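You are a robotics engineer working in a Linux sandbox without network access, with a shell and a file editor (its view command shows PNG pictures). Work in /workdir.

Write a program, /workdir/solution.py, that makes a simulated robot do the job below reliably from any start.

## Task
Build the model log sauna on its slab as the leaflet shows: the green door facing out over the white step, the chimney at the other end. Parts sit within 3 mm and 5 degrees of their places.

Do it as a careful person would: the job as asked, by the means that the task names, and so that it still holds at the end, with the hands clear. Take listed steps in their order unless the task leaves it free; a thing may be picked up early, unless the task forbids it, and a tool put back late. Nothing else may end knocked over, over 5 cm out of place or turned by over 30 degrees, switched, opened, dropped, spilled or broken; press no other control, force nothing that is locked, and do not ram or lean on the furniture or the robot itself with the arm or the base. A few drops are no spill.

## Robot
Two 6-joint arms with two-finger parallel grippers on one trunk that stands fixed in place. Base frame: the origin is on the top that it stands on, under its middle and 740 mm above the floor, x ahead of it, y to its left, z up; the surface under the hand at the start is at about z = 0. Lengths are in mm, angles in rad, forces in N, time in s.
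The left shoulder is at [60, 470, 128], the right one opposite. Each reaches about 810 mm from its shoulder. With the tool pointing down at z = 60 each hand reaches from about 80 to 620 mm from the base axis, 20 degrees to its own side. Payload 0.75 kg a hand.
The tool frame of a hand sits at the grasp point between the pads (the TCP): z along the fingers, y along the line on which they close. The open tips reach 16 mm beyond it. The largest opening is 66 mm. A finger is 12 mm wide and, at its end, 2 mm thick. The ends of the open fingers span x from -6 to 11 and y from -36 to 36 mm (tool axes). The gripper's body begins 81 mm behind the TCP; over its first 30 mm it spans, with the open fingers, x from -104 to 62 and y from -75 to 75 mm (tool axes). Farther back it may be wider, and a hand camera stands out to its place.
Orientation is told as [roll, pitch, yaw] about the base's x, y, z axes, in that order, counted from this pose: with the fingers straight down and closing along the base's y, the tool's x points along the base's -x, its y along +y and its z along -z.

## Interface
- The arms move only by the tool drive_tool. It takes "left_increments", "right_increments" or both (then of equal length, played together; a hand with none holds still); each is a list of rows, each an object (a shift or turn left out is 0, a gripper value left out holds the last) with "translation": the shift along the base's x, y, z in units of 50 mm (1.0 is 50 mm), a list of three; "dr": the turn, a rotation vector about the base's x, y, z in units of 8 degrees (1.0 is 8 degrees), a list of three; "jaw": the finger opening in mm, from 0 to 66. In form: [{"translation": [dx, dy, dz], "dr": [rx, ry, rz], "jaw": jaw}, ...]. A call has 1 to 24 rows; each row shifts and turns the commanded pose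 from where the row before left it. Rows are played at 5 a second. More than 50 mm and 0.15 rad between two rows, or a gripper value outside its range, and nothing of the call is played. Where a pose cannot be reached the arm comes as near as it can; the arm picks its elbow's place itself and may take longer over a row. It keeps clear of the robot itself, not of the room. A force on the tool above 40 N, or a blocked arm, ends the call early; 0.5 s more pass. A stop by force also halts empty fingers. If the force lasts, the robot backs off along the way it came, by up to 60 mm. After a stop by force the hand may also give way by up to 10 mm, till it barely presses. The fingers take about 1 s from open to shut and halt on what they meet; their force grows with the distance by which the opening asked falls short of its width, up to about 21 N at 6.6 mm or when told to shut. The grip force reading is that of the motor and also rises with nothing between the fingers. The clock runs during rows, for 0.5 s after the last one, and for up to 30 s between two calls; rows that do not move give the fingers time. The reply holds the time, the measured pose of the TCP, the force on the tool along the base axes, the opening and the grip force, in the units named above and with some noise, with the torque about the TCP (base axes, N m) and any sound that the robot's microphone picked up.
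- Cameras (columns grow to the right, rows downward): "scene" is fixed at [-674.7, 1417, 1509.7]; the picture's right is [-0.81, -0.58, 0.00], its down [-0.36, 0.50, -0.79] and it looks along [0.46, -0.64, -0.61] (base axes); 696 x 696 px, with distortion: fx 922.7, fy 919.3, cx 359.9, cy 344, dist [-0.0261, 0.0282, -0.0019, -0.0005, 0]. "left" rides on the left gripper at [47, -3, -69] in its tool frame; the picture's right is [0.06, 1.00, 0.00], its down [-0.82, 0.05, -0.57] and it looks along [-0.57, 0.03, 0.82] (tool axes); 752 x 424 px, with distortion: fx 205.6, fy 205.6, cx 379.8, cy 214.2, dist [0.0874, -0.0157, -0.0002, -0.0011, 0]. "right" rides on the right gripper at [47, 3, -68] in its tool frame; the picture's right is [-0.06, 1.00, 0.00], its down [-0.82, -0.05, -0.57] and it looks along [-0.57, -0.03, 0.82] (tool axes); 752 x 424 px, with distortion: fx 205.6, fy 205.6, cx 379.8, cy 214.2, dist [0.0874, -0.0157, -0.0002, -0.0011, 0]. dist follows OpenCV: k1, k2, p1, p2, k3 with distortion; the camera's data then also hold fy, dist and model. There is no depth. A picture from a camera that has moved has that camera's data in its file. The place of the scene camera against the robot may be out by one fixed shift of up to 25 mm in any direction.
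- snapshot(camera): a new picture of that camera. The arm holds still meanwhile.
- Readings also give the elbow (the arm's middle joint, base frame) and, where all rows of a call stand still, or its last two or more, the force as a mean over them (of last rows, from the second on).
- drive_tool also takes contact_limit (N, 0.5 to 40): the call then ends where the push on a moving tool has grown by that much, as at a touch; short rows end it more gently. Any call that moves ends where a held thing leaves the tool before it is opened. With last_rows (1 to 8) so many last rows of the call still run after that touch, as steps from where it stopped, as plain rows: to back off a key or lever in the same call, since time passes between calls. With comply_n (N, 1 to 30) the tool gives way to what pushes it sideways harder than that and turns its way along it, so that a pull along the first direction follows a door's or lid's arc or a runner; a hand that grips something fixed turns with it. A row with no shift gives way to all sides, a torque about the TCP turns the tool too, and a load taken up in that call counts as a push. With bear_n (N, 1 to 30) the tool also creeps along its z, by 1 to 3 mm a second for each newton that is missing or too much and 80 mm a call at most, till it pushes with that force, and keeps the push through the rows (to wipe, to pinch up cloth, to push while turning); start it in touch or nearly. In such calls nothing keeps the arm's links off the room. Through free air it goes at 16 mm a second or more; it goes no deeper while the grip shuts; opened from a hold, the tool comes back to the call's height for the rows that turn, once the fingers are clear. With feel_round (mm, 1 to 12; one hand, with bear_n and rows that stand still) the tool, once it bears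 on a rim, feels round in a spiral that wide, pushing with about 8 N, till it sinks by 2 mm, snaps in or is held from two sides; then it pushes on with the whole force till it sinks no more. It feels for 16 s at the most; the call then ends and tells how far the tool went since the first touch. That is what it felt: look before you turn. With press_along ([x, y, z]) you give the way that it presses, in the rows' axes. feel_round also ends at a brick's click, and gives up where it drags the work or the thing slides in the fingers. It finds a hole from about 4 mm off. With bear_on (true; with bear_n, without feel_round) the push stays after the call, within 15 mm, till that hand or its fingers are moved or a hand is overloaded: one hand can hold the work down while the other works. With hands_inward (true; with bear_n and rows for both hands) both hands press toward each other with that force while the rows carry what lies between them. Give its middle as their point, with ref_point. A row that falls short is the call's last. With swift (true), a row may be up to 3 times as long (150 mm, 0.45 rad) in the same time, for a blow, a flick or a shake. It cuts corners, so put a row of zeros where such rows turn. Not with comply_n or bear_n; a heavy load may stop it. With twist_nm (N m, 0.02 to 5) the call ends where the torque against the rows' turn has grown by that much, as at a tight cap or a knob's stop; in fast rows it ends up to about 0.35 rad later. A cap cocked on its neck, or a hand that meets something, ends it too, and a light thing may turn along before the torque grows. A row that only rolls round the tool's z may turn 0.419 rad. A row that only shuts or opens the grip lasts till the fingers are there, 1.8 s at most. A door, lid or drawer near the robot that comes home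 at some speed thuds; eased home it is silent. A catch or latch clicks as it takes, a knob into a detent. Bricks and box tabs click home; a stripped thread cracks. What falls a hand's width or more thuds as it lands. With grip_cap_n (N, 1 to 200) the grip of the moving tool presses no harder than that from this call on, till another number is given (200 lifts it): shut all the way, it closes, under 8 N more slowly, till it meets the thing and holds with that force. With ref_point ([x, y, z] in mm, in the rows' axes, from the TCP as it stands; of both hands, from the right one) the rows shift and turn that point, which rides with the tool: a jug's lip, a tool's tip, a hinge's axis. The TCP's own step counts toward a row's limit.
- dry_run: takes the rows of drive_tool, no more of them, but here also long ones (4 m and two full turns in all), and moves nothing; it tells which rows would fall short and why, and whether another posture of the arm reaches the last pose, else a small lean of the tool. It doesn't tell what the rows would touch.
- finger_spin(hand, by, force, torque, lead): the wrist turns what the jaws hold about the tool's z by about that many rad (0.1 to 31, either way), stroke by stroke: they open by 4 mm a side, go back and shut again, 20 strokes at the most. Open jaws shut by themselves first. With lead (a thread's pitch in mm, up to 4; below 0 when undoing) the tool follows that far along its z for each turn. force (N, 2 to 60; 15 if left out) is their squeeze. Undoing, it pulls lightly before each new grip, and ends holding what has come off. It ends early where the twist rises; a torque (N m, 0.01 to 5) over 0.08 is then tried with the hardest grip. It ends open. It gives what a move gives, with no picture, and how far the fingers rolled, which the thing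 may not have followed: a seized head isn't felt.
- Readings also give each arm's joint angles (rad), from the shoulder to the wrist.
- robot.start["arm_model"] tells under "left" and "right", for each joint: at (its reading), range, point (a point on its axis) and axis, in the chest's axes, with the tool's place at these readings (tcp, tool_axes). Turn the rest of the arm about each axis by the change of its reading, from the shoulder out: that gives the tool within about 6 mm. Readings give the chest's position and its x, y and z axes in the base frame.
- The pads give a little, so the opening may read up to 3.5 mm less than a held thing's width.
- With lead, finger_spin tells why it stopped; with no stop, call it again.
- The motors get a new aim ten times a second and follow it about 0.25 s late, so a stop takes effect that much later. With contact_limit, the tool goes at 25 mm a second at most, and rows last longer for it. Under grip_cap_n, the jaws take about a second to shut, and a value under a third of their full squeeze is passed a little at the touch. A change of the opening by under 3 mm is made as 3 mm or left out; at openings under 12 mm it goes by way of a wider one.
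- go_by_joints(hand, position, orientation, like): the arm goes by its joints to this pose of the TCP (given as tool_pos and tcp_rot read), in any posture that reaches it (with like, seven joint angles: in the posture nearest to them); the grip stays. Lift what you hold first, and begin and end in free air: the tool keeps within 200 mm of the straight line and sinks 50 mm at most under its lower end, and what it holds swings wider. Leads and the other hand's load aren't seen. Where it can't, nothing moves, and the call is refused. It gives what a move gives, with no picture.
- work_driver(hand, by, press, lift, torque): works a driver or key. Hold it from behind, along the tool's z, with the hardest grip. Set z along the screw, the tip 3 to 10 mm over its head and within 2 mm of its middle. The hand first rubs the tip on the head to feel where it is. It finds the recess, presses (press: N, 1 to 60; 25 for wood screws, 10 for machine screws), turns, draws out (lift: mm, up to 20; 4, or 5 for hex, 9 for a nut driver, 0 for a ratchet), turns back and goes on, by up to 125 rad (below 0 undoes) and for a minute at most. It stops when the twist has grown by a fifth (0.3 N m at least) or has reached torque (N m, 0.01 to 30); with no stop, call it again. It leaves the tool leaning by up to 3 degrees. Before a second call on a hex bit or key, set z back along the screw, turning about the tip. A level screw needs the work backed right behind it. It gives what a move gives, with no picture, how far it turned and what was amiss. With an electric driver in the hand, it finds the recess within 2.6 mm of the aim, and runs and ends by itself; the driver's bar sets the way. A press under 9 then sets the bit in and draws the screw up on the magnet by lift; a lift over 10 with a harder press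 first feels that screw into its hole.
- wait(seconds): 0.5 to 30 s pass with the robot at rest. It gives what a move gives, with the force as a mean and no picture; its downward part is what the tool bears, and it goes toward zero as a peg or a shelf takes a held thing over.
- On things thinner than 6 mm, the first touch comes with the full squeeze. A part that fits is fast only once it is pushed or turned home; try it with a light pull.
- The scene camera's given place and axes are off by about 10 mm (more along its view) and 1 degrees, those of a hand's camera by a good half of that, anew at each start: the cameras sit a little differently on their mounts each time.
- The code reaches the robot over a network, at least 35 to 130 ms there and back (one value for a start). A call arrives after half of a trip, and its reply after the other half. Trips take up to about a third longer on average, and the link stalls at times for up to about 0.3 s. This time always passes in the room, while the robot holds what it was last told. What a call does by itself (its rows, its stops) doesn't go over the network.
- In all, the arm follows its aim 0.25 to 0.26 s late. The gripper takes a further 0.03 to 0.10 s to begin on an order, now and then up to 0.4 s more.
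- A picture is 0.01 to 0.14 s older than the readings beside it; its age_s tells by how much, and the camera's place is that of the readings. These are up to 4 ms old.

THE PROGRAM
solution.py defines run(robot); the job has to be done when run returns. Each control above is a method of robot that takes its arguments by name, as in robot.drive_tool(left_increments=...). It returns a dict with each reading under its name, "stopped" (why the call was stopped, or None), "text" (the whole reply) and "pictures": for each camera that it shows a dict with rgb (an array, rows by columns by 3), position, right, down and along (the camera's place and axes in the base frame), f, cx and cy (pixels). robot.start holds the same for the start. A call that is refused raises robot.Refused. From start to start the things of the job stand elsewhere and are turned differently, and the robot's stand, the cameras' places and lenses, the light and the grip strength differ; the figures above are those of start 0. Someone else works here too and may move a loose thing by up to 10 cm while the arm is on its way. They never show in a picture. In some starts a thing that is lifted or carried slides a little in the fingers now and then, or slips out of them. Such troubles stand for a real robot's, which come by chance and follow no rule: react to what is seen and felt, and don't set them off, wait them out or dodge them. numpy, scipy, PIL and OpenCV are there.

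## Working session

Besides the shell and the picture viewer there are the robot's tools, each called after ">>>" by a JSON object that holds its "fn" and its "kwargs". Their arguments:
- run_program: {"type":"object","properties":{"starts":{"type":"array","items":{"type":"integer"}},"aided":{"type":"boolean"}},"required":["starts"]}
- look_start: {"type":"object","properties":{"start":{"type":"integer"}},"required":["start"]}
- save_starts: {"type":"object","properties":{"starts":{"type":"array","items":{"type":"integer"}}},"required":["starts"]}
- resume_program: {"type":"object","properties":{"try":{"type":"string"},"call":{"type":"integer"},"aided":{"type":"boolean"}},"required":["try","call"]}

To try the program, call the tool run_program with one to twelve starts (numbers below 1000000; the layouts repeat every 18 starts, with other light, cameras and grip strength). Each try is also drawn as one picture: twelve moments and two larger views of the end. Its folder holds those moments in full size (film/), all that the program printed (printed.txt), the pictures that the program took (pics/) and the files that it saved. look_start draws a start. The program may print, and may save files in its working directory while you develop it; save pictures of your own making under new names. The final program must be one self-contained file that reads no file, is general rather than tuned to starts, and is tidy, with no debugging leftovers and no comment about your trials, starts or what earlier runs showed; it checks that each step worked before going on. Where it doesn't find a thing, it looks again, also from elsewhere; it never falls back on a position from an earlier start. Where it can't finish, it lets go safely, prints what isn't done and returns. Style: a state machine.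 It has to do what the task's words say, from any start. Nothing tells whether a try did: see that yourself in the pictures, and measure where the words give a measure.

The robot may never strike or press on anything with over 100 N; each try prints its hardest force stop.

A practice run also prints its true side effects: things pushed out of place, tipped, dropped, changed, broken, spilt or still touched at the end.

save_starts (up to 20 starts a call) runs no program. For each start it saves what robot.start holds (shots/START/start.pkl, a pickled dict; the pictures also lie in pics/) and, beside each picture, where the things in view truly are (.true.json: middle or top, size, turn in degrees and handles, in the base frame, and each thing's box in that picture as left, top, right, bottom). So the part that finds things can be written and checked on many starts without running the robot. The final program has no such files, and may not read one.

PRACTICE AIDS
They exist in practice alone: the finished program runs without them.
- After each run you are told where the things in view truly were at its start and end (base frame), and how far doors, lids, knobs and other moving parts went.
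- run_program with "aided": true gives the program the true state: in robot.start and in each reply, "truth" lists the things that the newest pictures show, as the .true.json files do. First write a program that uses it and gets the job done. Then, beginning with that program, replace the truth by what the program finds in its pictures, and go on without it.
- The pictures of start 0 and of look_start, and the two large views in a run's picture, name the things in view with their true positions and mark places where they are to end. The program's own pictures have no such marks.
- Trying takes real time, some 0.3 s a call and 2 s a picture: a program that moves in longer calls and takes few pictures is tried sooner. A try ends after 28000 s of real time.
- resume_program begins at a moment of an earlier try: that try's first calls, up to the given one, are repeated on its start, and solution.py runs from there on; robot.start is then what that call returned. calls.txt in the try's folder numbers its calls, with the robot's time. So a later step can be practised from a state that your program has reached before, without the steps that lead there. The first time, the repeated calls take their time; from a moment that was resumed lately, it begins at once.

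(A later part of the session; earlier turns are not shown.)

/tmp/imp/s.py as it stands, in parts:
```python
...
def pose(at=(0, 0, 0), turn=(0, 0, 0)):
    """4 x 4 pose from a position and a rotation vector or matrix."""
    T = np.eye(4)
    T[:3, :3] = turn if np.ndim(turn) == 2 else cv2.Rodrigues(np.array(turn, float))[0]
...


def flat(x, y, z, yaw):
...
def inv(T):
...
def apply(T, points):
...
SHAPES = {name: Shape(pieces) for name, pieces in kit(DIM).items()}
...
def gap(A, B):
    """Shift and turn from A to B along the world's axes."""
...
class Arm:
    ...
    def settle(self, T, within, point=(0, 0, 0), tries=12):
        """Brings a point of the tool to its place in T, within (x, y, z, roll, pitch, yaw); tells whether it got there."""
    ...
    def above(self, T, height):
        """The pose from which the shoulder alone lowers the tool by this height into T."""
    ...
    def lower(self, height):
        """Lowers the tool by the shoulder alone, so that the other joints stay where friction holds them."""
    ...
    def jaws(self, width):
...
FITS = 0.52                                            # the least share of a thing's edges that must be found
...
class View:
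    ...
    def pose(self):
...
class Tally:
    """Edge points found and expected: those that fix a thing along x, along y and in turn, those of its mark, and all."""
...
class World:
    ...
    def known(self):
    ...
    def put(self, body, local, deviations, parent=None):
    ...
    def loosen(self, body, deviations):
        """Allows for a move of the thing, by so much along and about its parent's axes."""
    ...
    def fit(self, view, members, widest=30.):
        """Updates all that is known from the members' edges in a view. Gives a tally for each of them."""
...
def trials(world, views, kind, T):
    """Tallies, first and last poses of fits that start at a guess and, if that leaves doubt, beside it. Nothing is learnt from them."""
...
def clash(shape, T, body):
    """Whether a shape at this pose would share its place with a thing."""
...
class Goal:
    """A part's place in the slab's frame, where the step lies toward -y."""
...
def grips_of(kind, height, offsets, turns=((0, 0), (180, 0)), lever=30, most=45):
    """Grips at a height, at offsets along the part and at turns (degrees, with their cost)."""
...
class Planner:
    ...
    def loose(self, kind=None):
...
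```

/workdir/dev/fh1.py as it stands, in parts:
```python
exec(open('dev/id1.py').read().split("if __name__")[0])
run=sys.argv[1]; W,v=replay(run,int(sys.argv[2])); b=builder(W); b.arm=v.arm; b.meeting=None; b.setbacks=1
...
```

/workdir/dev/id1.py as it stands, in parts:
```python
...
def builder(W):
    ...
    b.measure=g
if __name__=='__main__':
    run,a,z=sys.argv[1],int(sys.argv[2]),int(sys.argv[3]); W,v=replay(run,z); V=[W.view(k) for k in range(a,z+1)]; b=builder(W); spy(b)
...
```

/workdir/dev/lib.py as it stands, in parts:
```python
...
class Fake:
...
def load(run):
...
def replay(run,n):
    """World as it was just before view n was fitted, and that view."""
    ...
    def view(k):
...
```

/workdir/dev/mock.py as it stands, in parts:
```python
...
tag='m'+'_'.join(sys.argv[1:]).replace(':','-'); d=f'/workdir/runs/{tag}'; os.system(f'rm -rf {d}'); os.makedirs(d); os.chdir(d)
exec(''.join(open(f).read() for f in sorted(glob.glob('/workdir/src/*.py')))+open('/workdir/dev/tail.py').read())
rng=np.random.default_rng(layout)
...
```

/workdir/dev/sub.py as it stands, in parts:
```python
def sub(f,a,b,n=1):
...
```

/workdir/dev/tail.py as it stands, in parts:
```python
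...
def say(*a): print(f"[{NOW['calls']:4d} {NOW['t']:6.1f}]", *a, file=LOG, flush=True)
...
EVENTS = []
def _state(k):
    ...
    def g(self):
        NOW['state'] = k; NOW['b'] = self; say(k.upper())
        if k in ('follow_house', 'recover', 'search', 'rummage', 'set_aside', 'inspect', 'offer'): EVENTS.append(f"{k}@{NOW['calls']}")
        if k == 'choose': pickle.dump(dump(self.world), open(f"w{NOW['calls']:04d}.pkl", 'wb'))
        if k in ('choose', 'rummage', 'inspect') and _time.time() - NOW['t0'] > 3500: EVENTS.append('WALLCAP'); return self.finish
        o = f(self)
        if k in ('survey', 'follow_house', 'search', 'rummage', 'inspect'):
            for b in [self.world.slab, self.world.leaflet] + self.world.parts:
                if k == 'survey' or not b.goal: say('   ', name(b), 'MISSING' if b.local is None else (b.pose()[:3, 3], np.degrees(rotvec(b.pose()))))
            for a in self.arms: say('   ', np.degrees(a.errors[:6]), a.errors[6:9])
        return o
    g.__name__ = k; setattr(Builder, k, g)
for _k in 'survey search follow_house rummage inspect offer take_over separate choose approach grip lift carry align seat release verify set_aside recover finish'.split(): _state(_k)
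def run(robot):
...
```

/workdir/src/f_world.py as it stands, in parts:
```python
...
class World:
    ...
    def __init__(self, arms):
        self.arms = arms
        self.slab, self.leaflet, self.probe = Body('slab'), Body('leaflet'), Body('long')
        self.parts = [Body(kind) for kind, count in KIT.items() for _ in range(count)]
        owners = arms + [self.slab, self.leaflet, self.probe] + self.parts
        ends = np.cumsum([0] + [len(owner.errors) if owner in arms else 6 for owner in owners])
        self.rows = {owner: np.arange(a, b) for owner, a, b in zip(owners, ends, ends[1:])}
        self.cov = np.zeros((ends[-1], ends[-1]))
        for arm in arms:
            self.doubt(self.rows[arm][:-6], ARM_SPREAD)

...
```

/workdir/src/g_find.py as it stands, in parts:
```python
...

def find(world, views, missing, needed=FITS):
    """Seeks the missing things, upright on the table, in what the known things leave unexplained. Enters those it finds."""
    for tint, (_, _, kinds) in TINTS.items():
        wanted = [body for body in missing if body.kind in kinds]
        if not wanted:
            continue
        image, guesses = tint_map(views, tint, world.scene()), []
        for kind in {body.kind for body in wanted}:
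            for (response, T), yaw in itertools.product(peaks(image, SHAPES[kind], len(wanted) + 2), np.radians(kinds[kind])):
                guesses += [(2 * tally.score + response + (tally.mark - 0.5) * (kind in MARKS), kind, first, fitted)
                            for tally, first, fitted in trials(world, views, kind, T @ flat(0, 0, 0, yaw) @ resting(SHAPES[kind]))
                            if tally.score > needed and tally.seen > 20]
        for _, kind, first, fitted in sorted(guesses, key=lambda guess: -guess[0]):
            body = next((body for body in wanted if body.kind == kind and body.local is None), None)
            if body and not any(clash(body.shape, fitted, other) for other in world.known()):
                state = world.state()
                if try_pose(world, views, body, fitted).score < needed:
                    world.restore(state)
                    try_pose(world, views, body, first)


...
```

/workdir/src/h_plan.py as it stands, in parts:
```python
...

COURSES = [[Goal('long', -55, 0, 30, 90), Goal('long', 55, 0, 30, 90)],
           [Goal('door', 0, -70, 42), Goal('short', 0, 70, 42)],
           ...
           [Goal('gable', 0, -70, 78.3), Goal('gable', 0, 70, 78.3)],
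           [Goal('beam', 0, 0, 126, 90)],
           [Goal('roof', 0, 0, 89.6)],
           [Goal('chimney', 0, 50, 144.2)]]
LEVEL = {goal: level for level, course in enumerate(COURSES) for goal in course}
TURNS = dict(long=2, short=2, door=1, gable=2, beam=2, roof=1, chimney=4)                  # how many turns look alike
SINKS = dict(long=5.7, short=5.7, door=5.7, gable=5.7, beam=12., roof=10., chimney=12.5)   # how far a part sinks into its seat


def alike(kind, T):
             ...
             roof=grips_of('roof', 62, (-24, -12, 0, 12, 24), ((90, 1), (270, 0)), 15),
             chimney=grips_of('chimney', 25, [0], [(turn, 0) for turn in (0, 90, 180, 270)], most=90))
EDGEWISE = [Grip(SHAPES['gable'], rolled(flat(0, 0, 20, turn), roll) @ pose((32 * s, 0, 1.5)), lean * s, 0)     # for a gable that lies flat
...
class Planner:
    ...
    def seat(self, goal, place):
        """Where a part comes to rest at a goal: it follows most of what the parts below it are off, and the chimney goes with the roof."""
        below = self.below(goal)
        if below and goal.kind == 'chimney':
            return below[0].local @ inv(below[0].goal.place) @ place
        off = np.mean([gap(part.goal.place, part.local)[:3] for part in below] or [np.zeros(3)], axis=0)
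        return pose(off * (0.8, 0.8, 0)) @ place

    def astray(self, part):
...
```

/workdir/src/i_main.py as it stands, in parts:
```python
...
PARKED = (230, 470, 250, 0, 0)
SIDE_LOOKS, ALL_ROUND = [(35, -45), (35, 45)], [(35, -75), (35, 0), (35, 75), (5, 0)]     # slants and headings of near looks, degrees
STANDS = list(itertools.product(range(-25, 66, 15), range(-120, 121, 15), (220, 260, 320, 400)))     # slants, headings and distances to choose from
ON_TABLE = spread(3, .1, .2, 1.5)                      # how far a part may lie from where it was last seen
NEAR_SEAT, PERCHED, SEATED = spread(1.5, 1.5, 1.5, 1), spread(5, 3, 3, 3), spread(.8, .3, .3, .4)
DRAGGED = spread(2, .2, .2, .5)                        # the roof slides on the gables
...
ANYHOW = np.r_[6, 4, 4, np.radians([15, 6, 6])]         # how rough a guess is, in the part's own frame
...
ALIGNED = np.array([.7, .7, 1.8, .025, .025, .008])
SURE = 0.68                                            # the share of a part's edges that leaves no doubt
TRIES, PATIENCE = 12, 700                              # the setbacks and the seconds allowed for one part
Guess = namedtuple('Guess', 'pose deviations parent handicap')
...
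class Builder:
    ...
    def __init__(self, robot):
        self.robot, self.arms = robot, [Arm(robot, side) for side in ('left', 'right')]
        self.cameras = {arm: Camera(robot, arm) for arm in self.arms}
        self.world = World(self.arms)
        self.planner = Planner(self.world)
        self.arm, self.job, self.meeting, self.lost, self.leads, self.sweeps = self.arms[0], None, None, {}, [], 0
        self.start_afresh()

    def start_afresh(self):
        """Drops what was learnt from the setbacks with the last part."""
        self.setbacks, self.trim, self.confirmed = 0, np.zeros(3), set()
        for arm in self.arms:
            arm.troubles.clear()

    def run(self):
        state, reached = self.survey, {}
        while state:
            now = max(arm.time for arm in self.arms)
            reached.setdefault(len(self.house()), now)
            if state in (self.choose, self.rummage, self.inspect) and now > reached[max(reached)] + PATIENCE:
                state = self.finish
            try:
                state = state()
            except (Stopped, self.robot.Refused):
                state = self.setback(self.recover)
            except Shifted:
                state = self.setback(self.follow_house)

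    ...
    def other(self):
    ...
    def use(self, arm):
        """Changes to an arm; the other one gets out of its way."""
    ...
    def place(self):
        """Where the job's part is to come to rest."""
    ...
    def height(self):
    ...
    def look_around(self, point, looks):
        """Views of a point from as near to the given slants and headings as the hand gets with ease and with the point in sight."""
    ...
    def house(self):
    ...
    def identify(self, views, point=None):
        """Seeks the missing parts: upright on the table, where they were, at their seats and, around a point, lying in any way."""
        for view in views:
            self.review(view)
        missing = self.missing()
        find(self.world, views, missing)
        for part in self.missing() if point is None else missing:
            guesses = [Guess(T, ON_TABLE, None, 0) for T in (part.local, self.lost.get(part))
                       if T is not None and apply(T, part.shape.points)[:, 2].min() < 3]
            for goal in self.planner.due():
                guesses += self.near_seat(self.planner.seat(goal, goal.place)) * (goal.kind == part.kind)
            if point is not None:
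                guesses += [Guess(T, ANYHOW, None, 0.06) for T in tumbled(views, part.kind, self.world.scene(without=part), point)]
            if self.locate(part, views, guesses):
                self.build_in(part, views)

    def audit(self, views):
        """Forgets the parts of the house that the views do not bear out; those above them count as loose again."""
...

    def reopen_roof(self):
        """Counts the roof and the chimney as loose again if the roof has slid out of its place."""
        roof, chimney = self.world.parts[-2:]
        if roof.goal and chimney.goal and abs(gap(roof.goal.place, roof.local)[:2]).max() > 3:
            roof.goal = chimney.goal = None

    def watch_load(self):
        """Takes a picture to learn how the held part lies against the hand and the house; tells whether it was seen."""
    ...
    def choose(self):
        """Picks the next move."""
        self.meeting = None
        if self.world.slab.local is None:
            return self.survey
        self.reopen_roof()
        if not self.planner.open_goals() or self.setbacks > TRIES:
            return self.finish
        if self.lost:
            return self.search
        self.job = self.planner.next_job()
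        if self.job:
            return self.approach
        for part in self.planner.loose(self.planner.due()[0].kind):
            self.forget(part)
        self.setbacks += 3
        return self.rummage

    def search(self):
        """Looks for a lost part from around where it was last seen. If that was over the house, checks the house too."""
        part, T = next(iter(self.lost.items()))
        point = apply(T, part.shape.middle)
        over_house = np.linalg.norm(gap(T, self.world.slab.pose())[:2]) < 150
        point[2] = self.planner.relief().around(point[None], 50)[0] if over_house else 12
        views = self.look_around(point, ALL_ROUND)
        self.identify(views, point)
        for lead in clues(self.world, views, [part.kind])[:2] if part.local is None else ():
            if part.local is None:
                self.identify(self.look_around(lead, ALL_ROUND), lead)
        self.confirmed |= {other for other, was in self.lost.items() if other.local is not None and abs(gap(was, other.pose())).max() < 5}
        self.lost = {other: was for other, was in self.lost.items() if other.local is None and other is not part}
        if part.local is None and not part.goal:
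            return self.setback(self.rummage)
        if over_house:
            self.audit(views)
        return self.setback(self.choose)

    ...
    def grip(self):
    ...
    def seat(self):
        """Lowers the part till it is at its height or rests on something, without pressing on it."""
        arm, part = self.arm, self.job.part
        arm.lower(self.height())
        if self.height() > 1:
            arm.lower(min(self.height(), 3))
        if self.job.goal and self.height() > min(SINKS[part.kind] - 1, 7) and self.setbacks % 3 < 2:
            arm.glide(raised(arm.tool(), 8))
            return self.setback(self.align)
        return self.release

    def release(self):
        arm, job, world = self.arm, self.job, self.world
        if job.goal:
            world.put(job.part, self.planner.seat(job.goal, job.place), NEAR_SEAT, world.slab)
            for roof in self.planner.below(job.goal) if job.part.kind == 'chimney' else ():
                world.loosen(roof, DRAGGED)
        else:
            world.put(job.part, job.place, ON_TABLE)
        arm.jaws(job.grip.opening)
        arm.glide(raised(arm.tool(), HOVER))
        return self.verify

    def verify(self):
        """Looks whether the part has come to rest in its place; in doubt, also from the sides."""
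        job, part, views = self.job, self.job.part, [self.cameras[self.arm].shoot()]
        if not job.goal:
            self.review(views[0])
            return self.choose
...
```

View /workdir/v/a.png

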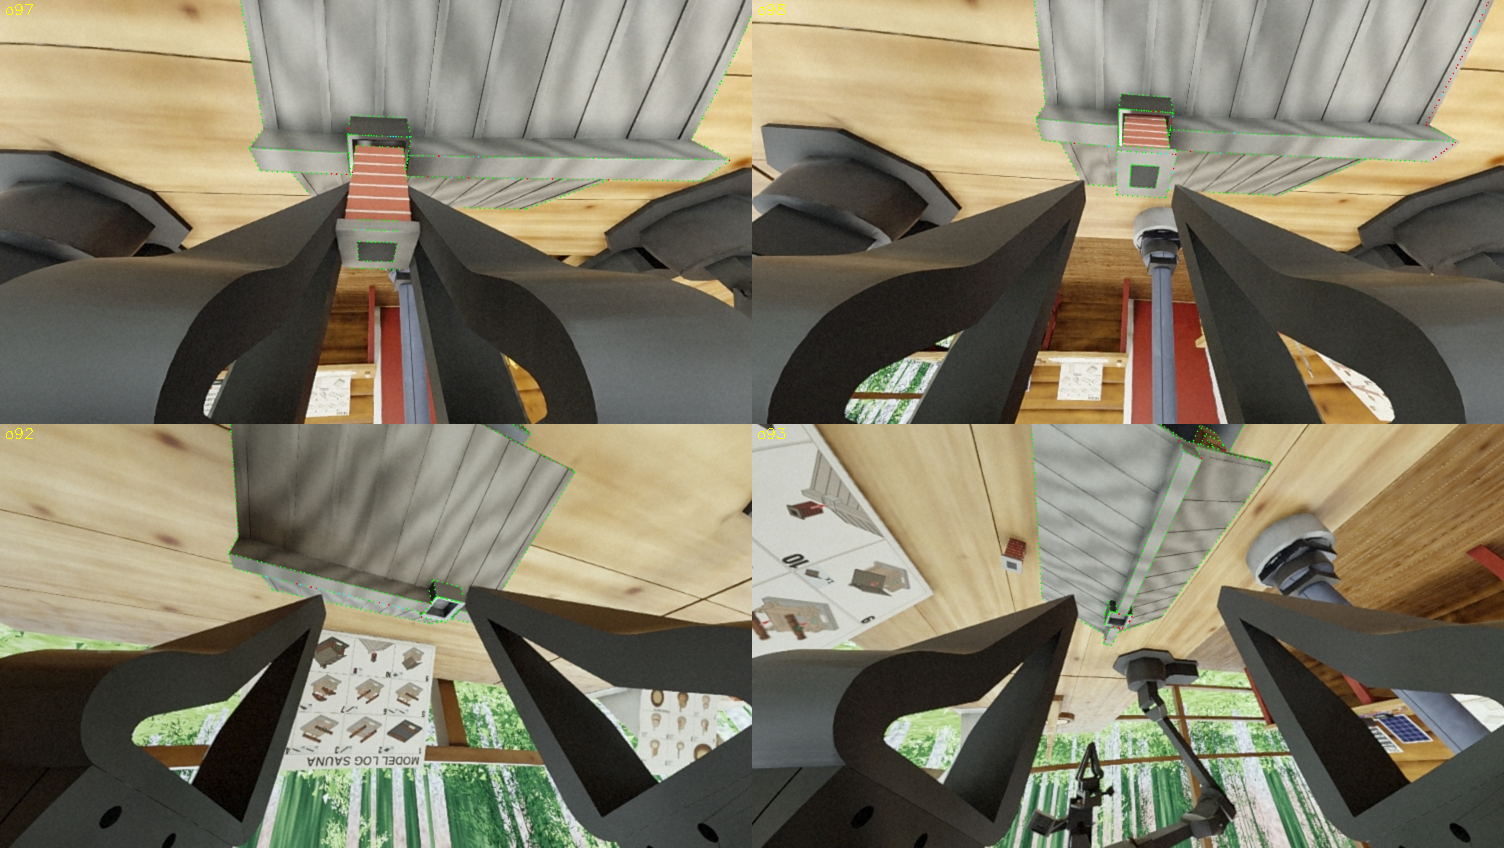

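```bash
cd /workdir && python - <<'E'
exec(open('dev/sub.py').read())
# chimney grip
sub(h,"chimney=grips_of('chimney', 25, [0]","chimney=grips_of('chimney', 27, [0]")
# seats
sub(h,'''        """Where a part comes to rest at a goal: it follows most of what the parts below it are off, and the chimney goes with the roof."""
        below = self.below(goal)
        if below and goal.kind == 'chimney':
            return below[0].local @ inv(below[0].goal.place) @ place
        off = np.mean([gap(part.goal.place, part.local)[:3] for part in below] or [np.zeros(3)], axis=0)
        return pose(off * (0.8, 0.8, 0)) @ place
''','''        """Where a part comes to rest: as near to its place as the notches below it allow; the chimney goes with the roof."""
        below = self.below(goal)
        if not below or goal.kind == 'roof':
            return place
        if goal.kind == 'chimney':
            return below[0].local @ inv(ROOF.place) @ place
        off = np.mean([gap(part.goal.place, part.local)[:3] for part in below], axis=0) * (1, 1, 0)
        return pose(off - off.clip(-NOTCH_PLAY, NOTCH_PLAY)) @ place
''')
sub(h,"COURSES = [[Goal('long', -55, 0, 30, 90)","ROOF, CHIMNEY = Goal('roof', 0, 0, 89.6), Goal('chimney', 0, 50, 144.2)\nCOURSES = [[Goal('long', -55, 0, 30, 90)")
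sub(h,'''           [Goal('beam', 0, 0, 126, 90)],
           [Goal('roof', 0, 0, 89.6)],
           [Goal('chimney', 0, 50, 144.2)]]''','''           [Goal('beam', 0, 0, 126, 90)], [ROOF], [CHIMNEY]]''')
sub(h,"# how far a part sinks into its seat\n","# how far a part sinks into its seat\nNOTCH_PLAY = 0.7\n")
sub(w,"        owners = arms +","        self.roof, self.chimney = self.parts[-2:]\n        owners = arms +")
# door or short
sub(g,'''            body = next((body for body in wanted if body.kind == kind and body.local is None), None)
            if body and not any(clash(body.shape, fitted, other) for other in world.known()):
                state = world.state()
''','''            if all(body.local is not None for body in wanted) or any(clash(SHAPES[kind], fitted, other) for other in world.known()):
                continue
            if kind == 'short':
                kind, first, fitted = door_at(world, views, fitted) or (kind, first, fitted)
            body = next((body for body in wanted if body.kind == kind and body.local is None), None)
            if body:
                state = world.state()
''')
sub(g,"def find(world, views, missing, needed=FITS):",'''def door_at(world, views, T):
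    """The kind, the first and the last pose of a fit which shows that a short log bears a piece of the door."""
    fits = (fit for yaw in (0, np.pi) for fit in trials(world, views, 'door', T @ flat(0, 0, 0, yaw)))
    return next((('door', first, fitted) for tally, first, fitted in fits if tally.score > FITS and tally.mark > 0.6), None)


def find(world, views, missing, needed=FITS):''')
# main
sub(m,"SIDE_LOOKS, ALL_ROUND = [(35, -45), (35, 45)], [(35, -75), (35, 0), (35, 75), (5, 0)]     # slants and headings of near looks, degrees\n",
"SIDE_LOOKS, LOW_LOOKS = [(35, -45), (35, 45)], [(65, -45), (65, 45)]                      # slants and headings of near looks, degrees\nALL_ROUND = [(35, -75), (35, 0), (35, 75), (5, 0)]\n")
sub(m,"SURE = 0.68 ","FINELY = np.array([.4, .4, 1.5, .02, .02, .007])\nSURE = 0.68 ")
sub(m,"self.leads, self.sweeps = self.arms[0], None, None, {}, [], 0\n","self.leads = self.arms[0], None, None, {}, []\n        self.sweeps = self.refits = 0\n")
sub(m,"self.setbacks, self.trim, self.confirmed = 0, np.zeros(3), set()","self.setbacks, self.trim, self.confirmed, self.roof_checked = 0, np.zeros(3), set(), False")
sub(m,"now > reached[max(reached)] + PATIENCE:","now > reached[max(reached)] + PATIENCE * (1 + self.refits / 2):")
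sub(m,'''    def reopen_roof(self):
        """Counts the roof and the chimney as loose again if the roof has slid out of its place."""
        roof, chimney = self.world.parts[-2:]
        if roof.goal and chimney.goal and abs(gap(roof.goal.place, roof.local)[:2]).max() > 3:
            roof.goal = chimney.goal = None

''','')
sub(m,'''        self.reopen_roof()
''','''        if self.world.roof.goal and not (self.roof_checked or self.lost or self.setbacks > TRIES):
            return self.check_roof
''')
sub(m,'''    def search(self):
''','''    def check_roof(self):
        """Measures the roof, which can slide, and its chimney against the slab, from low down on both sides. If they are off, they count as loose again."""
        world, middle = self.world, apply(self.world.slab.pose(), (0, 0, 50))
        top = [part for part in (world.roof, world.chimney) if part.goal]
        views = self.look_around(middle, LOW_LOOKS)
        self.use(self.other())
        views += self.look_around(middle, LOW_LOOKS)
        for part in top:
            world.loosen(part, DRAGGED)
        self.audit(views)
        self.roof_checked = True
        offs = [gap(part.goal.place, part.local)[:2] for part in top if part.goal]
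        limit, chances = (2.6, 3) if world.chimney.goal else (1.6, 2)
        if offs and self.refits < chances and np.linalg.norm(offs, axis=1).max() > limit:
            self.trim = np.r_[-0.4 * offs[0], 0] * (len(offs) == 1)
            world.roof.goal = world.chimney.goal = None
            self.refits += 1
        return self.choose

    def search(self):
''')
sub(m,'''        views = self.look_around(point, ALL_ROUND)
        self.identify(views, point)
        for lead''','''        views = self.look_around(point, ALL_ROUND)
        if over_house:
            self.audit(views, part)
        self.identify(views, point)
        for lead''') if 0 else None
sub(m,'''            if point is not None:
                guesses += [Guess(T, ANYHOW''','''            if part is self.world.chimney and self.world.roof in self.planner.loose():
                guesses.append(Guess(self.world.roof.pose() @ inv(ROOF.place) @ CHIMNEY.place, PERCHED, None, 0))
            if point is not None:
                guesses += [Guess(T, ANYHOW''')
sub(m,'''        arm, part = self.arm, self.job.part
        arm.lower(self.height())
        if self.height() > 1:
            arm.lower(min(self.height(), 3))
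        if self.job.goal and''','''        arm, part, goal = self.arm, self.job.part, self.job.goal
        if goal is ROOF:
            arm.lower(self.height() - 4)
            arm.settle(arm.above(self.place() @ inv(part.local), 4), FINELY, apply(part.local, part.shape.middle), tries=20)
        spare = 4 if goal is CHIMNEY else 0
        arm.lower(self.height() - spare)
        if self.height() > spare + 1:
            arm.lower(min(self.height() - spare, 3))
        if goal and''')
sub(m,'''        """Lowers the part till it is at its height or rests on something, without pressing on it."""
''','''        """Lowers the part till it is at its height or rests on something, without pressing on it. No notch guides the roof,
        so it is aimed once more; the chimney drops the last bit, so that the fingers open above the ridge."""
''')
sub(m,'''            for roof in self.planner.below(job.goal) if job.part.kind == 'chimney' else ():
                world.loosen(roof, DRAGGED)
        else:
            world.put(job.part, job.place, ON_TABLE)
        arm.jaws(job.grip.opening)
''','''        else:
            world.put(job.part, job.place, ON_TABLE)
        if job.goal is CHIMNEY:
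            world.loosen(world.roof, DRAGGED)
        arm.jaws(job.grip.opening)
        if arm.width < job.grip.opening - 4:
            arm.jaws(arm.width - 3)
            arm.lower(-5)
            arm.jaws(job.grip.opening)
''')
sub(m,'''    def release(self):
''','''    def release(self):
        """Lets go and backs off. Fingers that catch on something ease off and open a little higher."""
''')
sub('dev/tail.py',"'survey search follow_house","'survey check_roof search follow_house")
sub('dev/tail.py',"        if k in ('survey', 'follow_house', 'search',","        if k == 'check_roof': EVENTS.append('roof' + ''.join(str(gap(G.place, p.local)[:2]) for G, p in ((ROOF, self.world.roof), (CHIMNEY, self.world.chimney)) if p.parent is self.world.slab and p.local is not None) + ('' if self.world.roof.goal else 'REDO')); say(EVENTS[-1])\n        if k in ('survey', 'follow_house', 'search',")
E
grep -n "def search" -A24 src/i_main.py; grep -n "def audit" -A14 src/i_main.py
cat > dev/au1.py <<'E'
exec(open('dev/id1.py').read().split("if __name__")[0])
run,a,z=sys.argv[1],int(sys.argv[2]),int(sys.argv[3]); W,v=replay(run,z); V=[W.view(k) for k in range(a,z+1)]; b=builder(W)
T=[W.fit(v,b.house()) for v in V]
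print(' '.join(f'{p.kind[:2]}:{t.score:.2f}/{t.seen:.0f}' for p in b.house() for t in [Tally(sum(x[p].sums for x in T))]))
E
export OMP_NUM_THREADS=1 OPENBLAS_NUM_THREADS=1; python dev/au1.py 024_start238 122 125;  python dev/au1.py 024_start235 104 107; for r in 220 234 238 241 236; do python - <<E
import pickle
R=pickle.load(open('/workdir/runs/024_start$r/rec.pkl','rb')); print($r,[k for k,x in enumerate(R) if x['state']=='search'])
E
done
```

```text
390:    def search(self):
391-        """Looks for a lost part from around where it was last seen. If that was over the house, checks the house too."""
392-        part, T = next(iter(self.lost.items()))
393-        point = apply(T, part.shape.middle)
394-        over_house = np.linalg.norm(gap(T, self.world.slab.pose())[:2]) < 150
395-        point[2] = self.planner.relief().around(point[None], 50)[0] if over_house else 12
396-        views = self.look_around(point, ALL_ROUND)
397-        self.identify(views, point)
398-        for lead in clues(self.world, views, [part.kind])[:2] if part.local is None else ():
399-            if part.local is None:
400-                self.identify(self.look_around(lead, ALL_ROUND), lead)
401-        self.confirmed |= {other for other, was in self.lost.items() if other.local is not None and abs(gap(was, other.pose())).max() < 5}
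402-        self.lost = {other: was for other, was in self.lost.items() if other.local is None and other is not part}
403-        if part.local is None and not part.goal:
404-            return self.setback(self.rummage)
405-        if over_house:
406-            self.audit(views)
407-        return self.setback(self.choose)
408-
409-    def follow_house(self):
410-        """Seeks the slab, with all that stands on it, around where it was; failing that, from elsewhere."""
411-        world, slab, before = self.world, self.world.slab, self.world.slab.local
412-        views = self.look_around(apply(before, slab.shape.middle), ALL_ROUND) if self.setbacks % 2 else self.sweep(self.arm)
413-        others = [(body.shape, body.pose()) for body in world.known() if body not in self.house() + [self.held()]]
414-        places = [T for _, T in peaks(tint_map(views, 'grey', others), slab.shape, 2)]
269:    def audit(self, views):
270-        """Forgets the parts of the house that the views do not bear out; those above them count as loose again."""
271-        built = self.house()[1:]
272-        tallies = [self.world.fit(view, self.house()) for view in views]
273-        for part in built:
274-            tally = Tally(sum(tally[part].sums for tally in tallies))
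275-            if part.goal and tally.seen > 80 and tally.score < 0.35:
276-                for other in built:
277-                    if other.goal and LEVEL[other.goal] > LEVEL[part.goal]:
278-                        other.goal = None
279-                self.forget(part)
280-
281-    def watch_load(self):
282-        """Takes a picture to learn how the held part lies against the hand and the house; tells whether it was seen."""
283-        world, part, view = self.world, self.held(), self.glance()
sl:0.29/33 lo:0.01/3 lo:0.04/8 lo:0.00/0 lo:0.00/0 lo:0.00/0 lo:0.00/0 do:0.00/0 do:0.00/0 sh:0.00/0 sh:0.00/0 ga:0.00/0 ga:0.00/0 be:0.00/0 ro:0.28/648
sl:0.19/11 lo:0.00/0 lo:0.00/0 lo:0.00/0 lo:0.00/0 lo:0.00/0 lo:0.00/0 do:0.00/0 do:0.00/0 sh:0.00/0 sh:0.00/0 ga:0.00/0 ga:0.00/0 be:0.00/0 ro:0.20/643
220 [21, 22, 23, 24, 51, 52, 53, 54, 104, 105, 106, 107]
234 [109, 110, 111, 112]
238 [39, 40, 41, 42, 122, 123, 124, 125, 126, 127, 128, 129, 130, 131, 132, 133]
241 [49, 50, 51, 52, 80, 81, 82, 83]
236 [26, 27, 28, 29]
```

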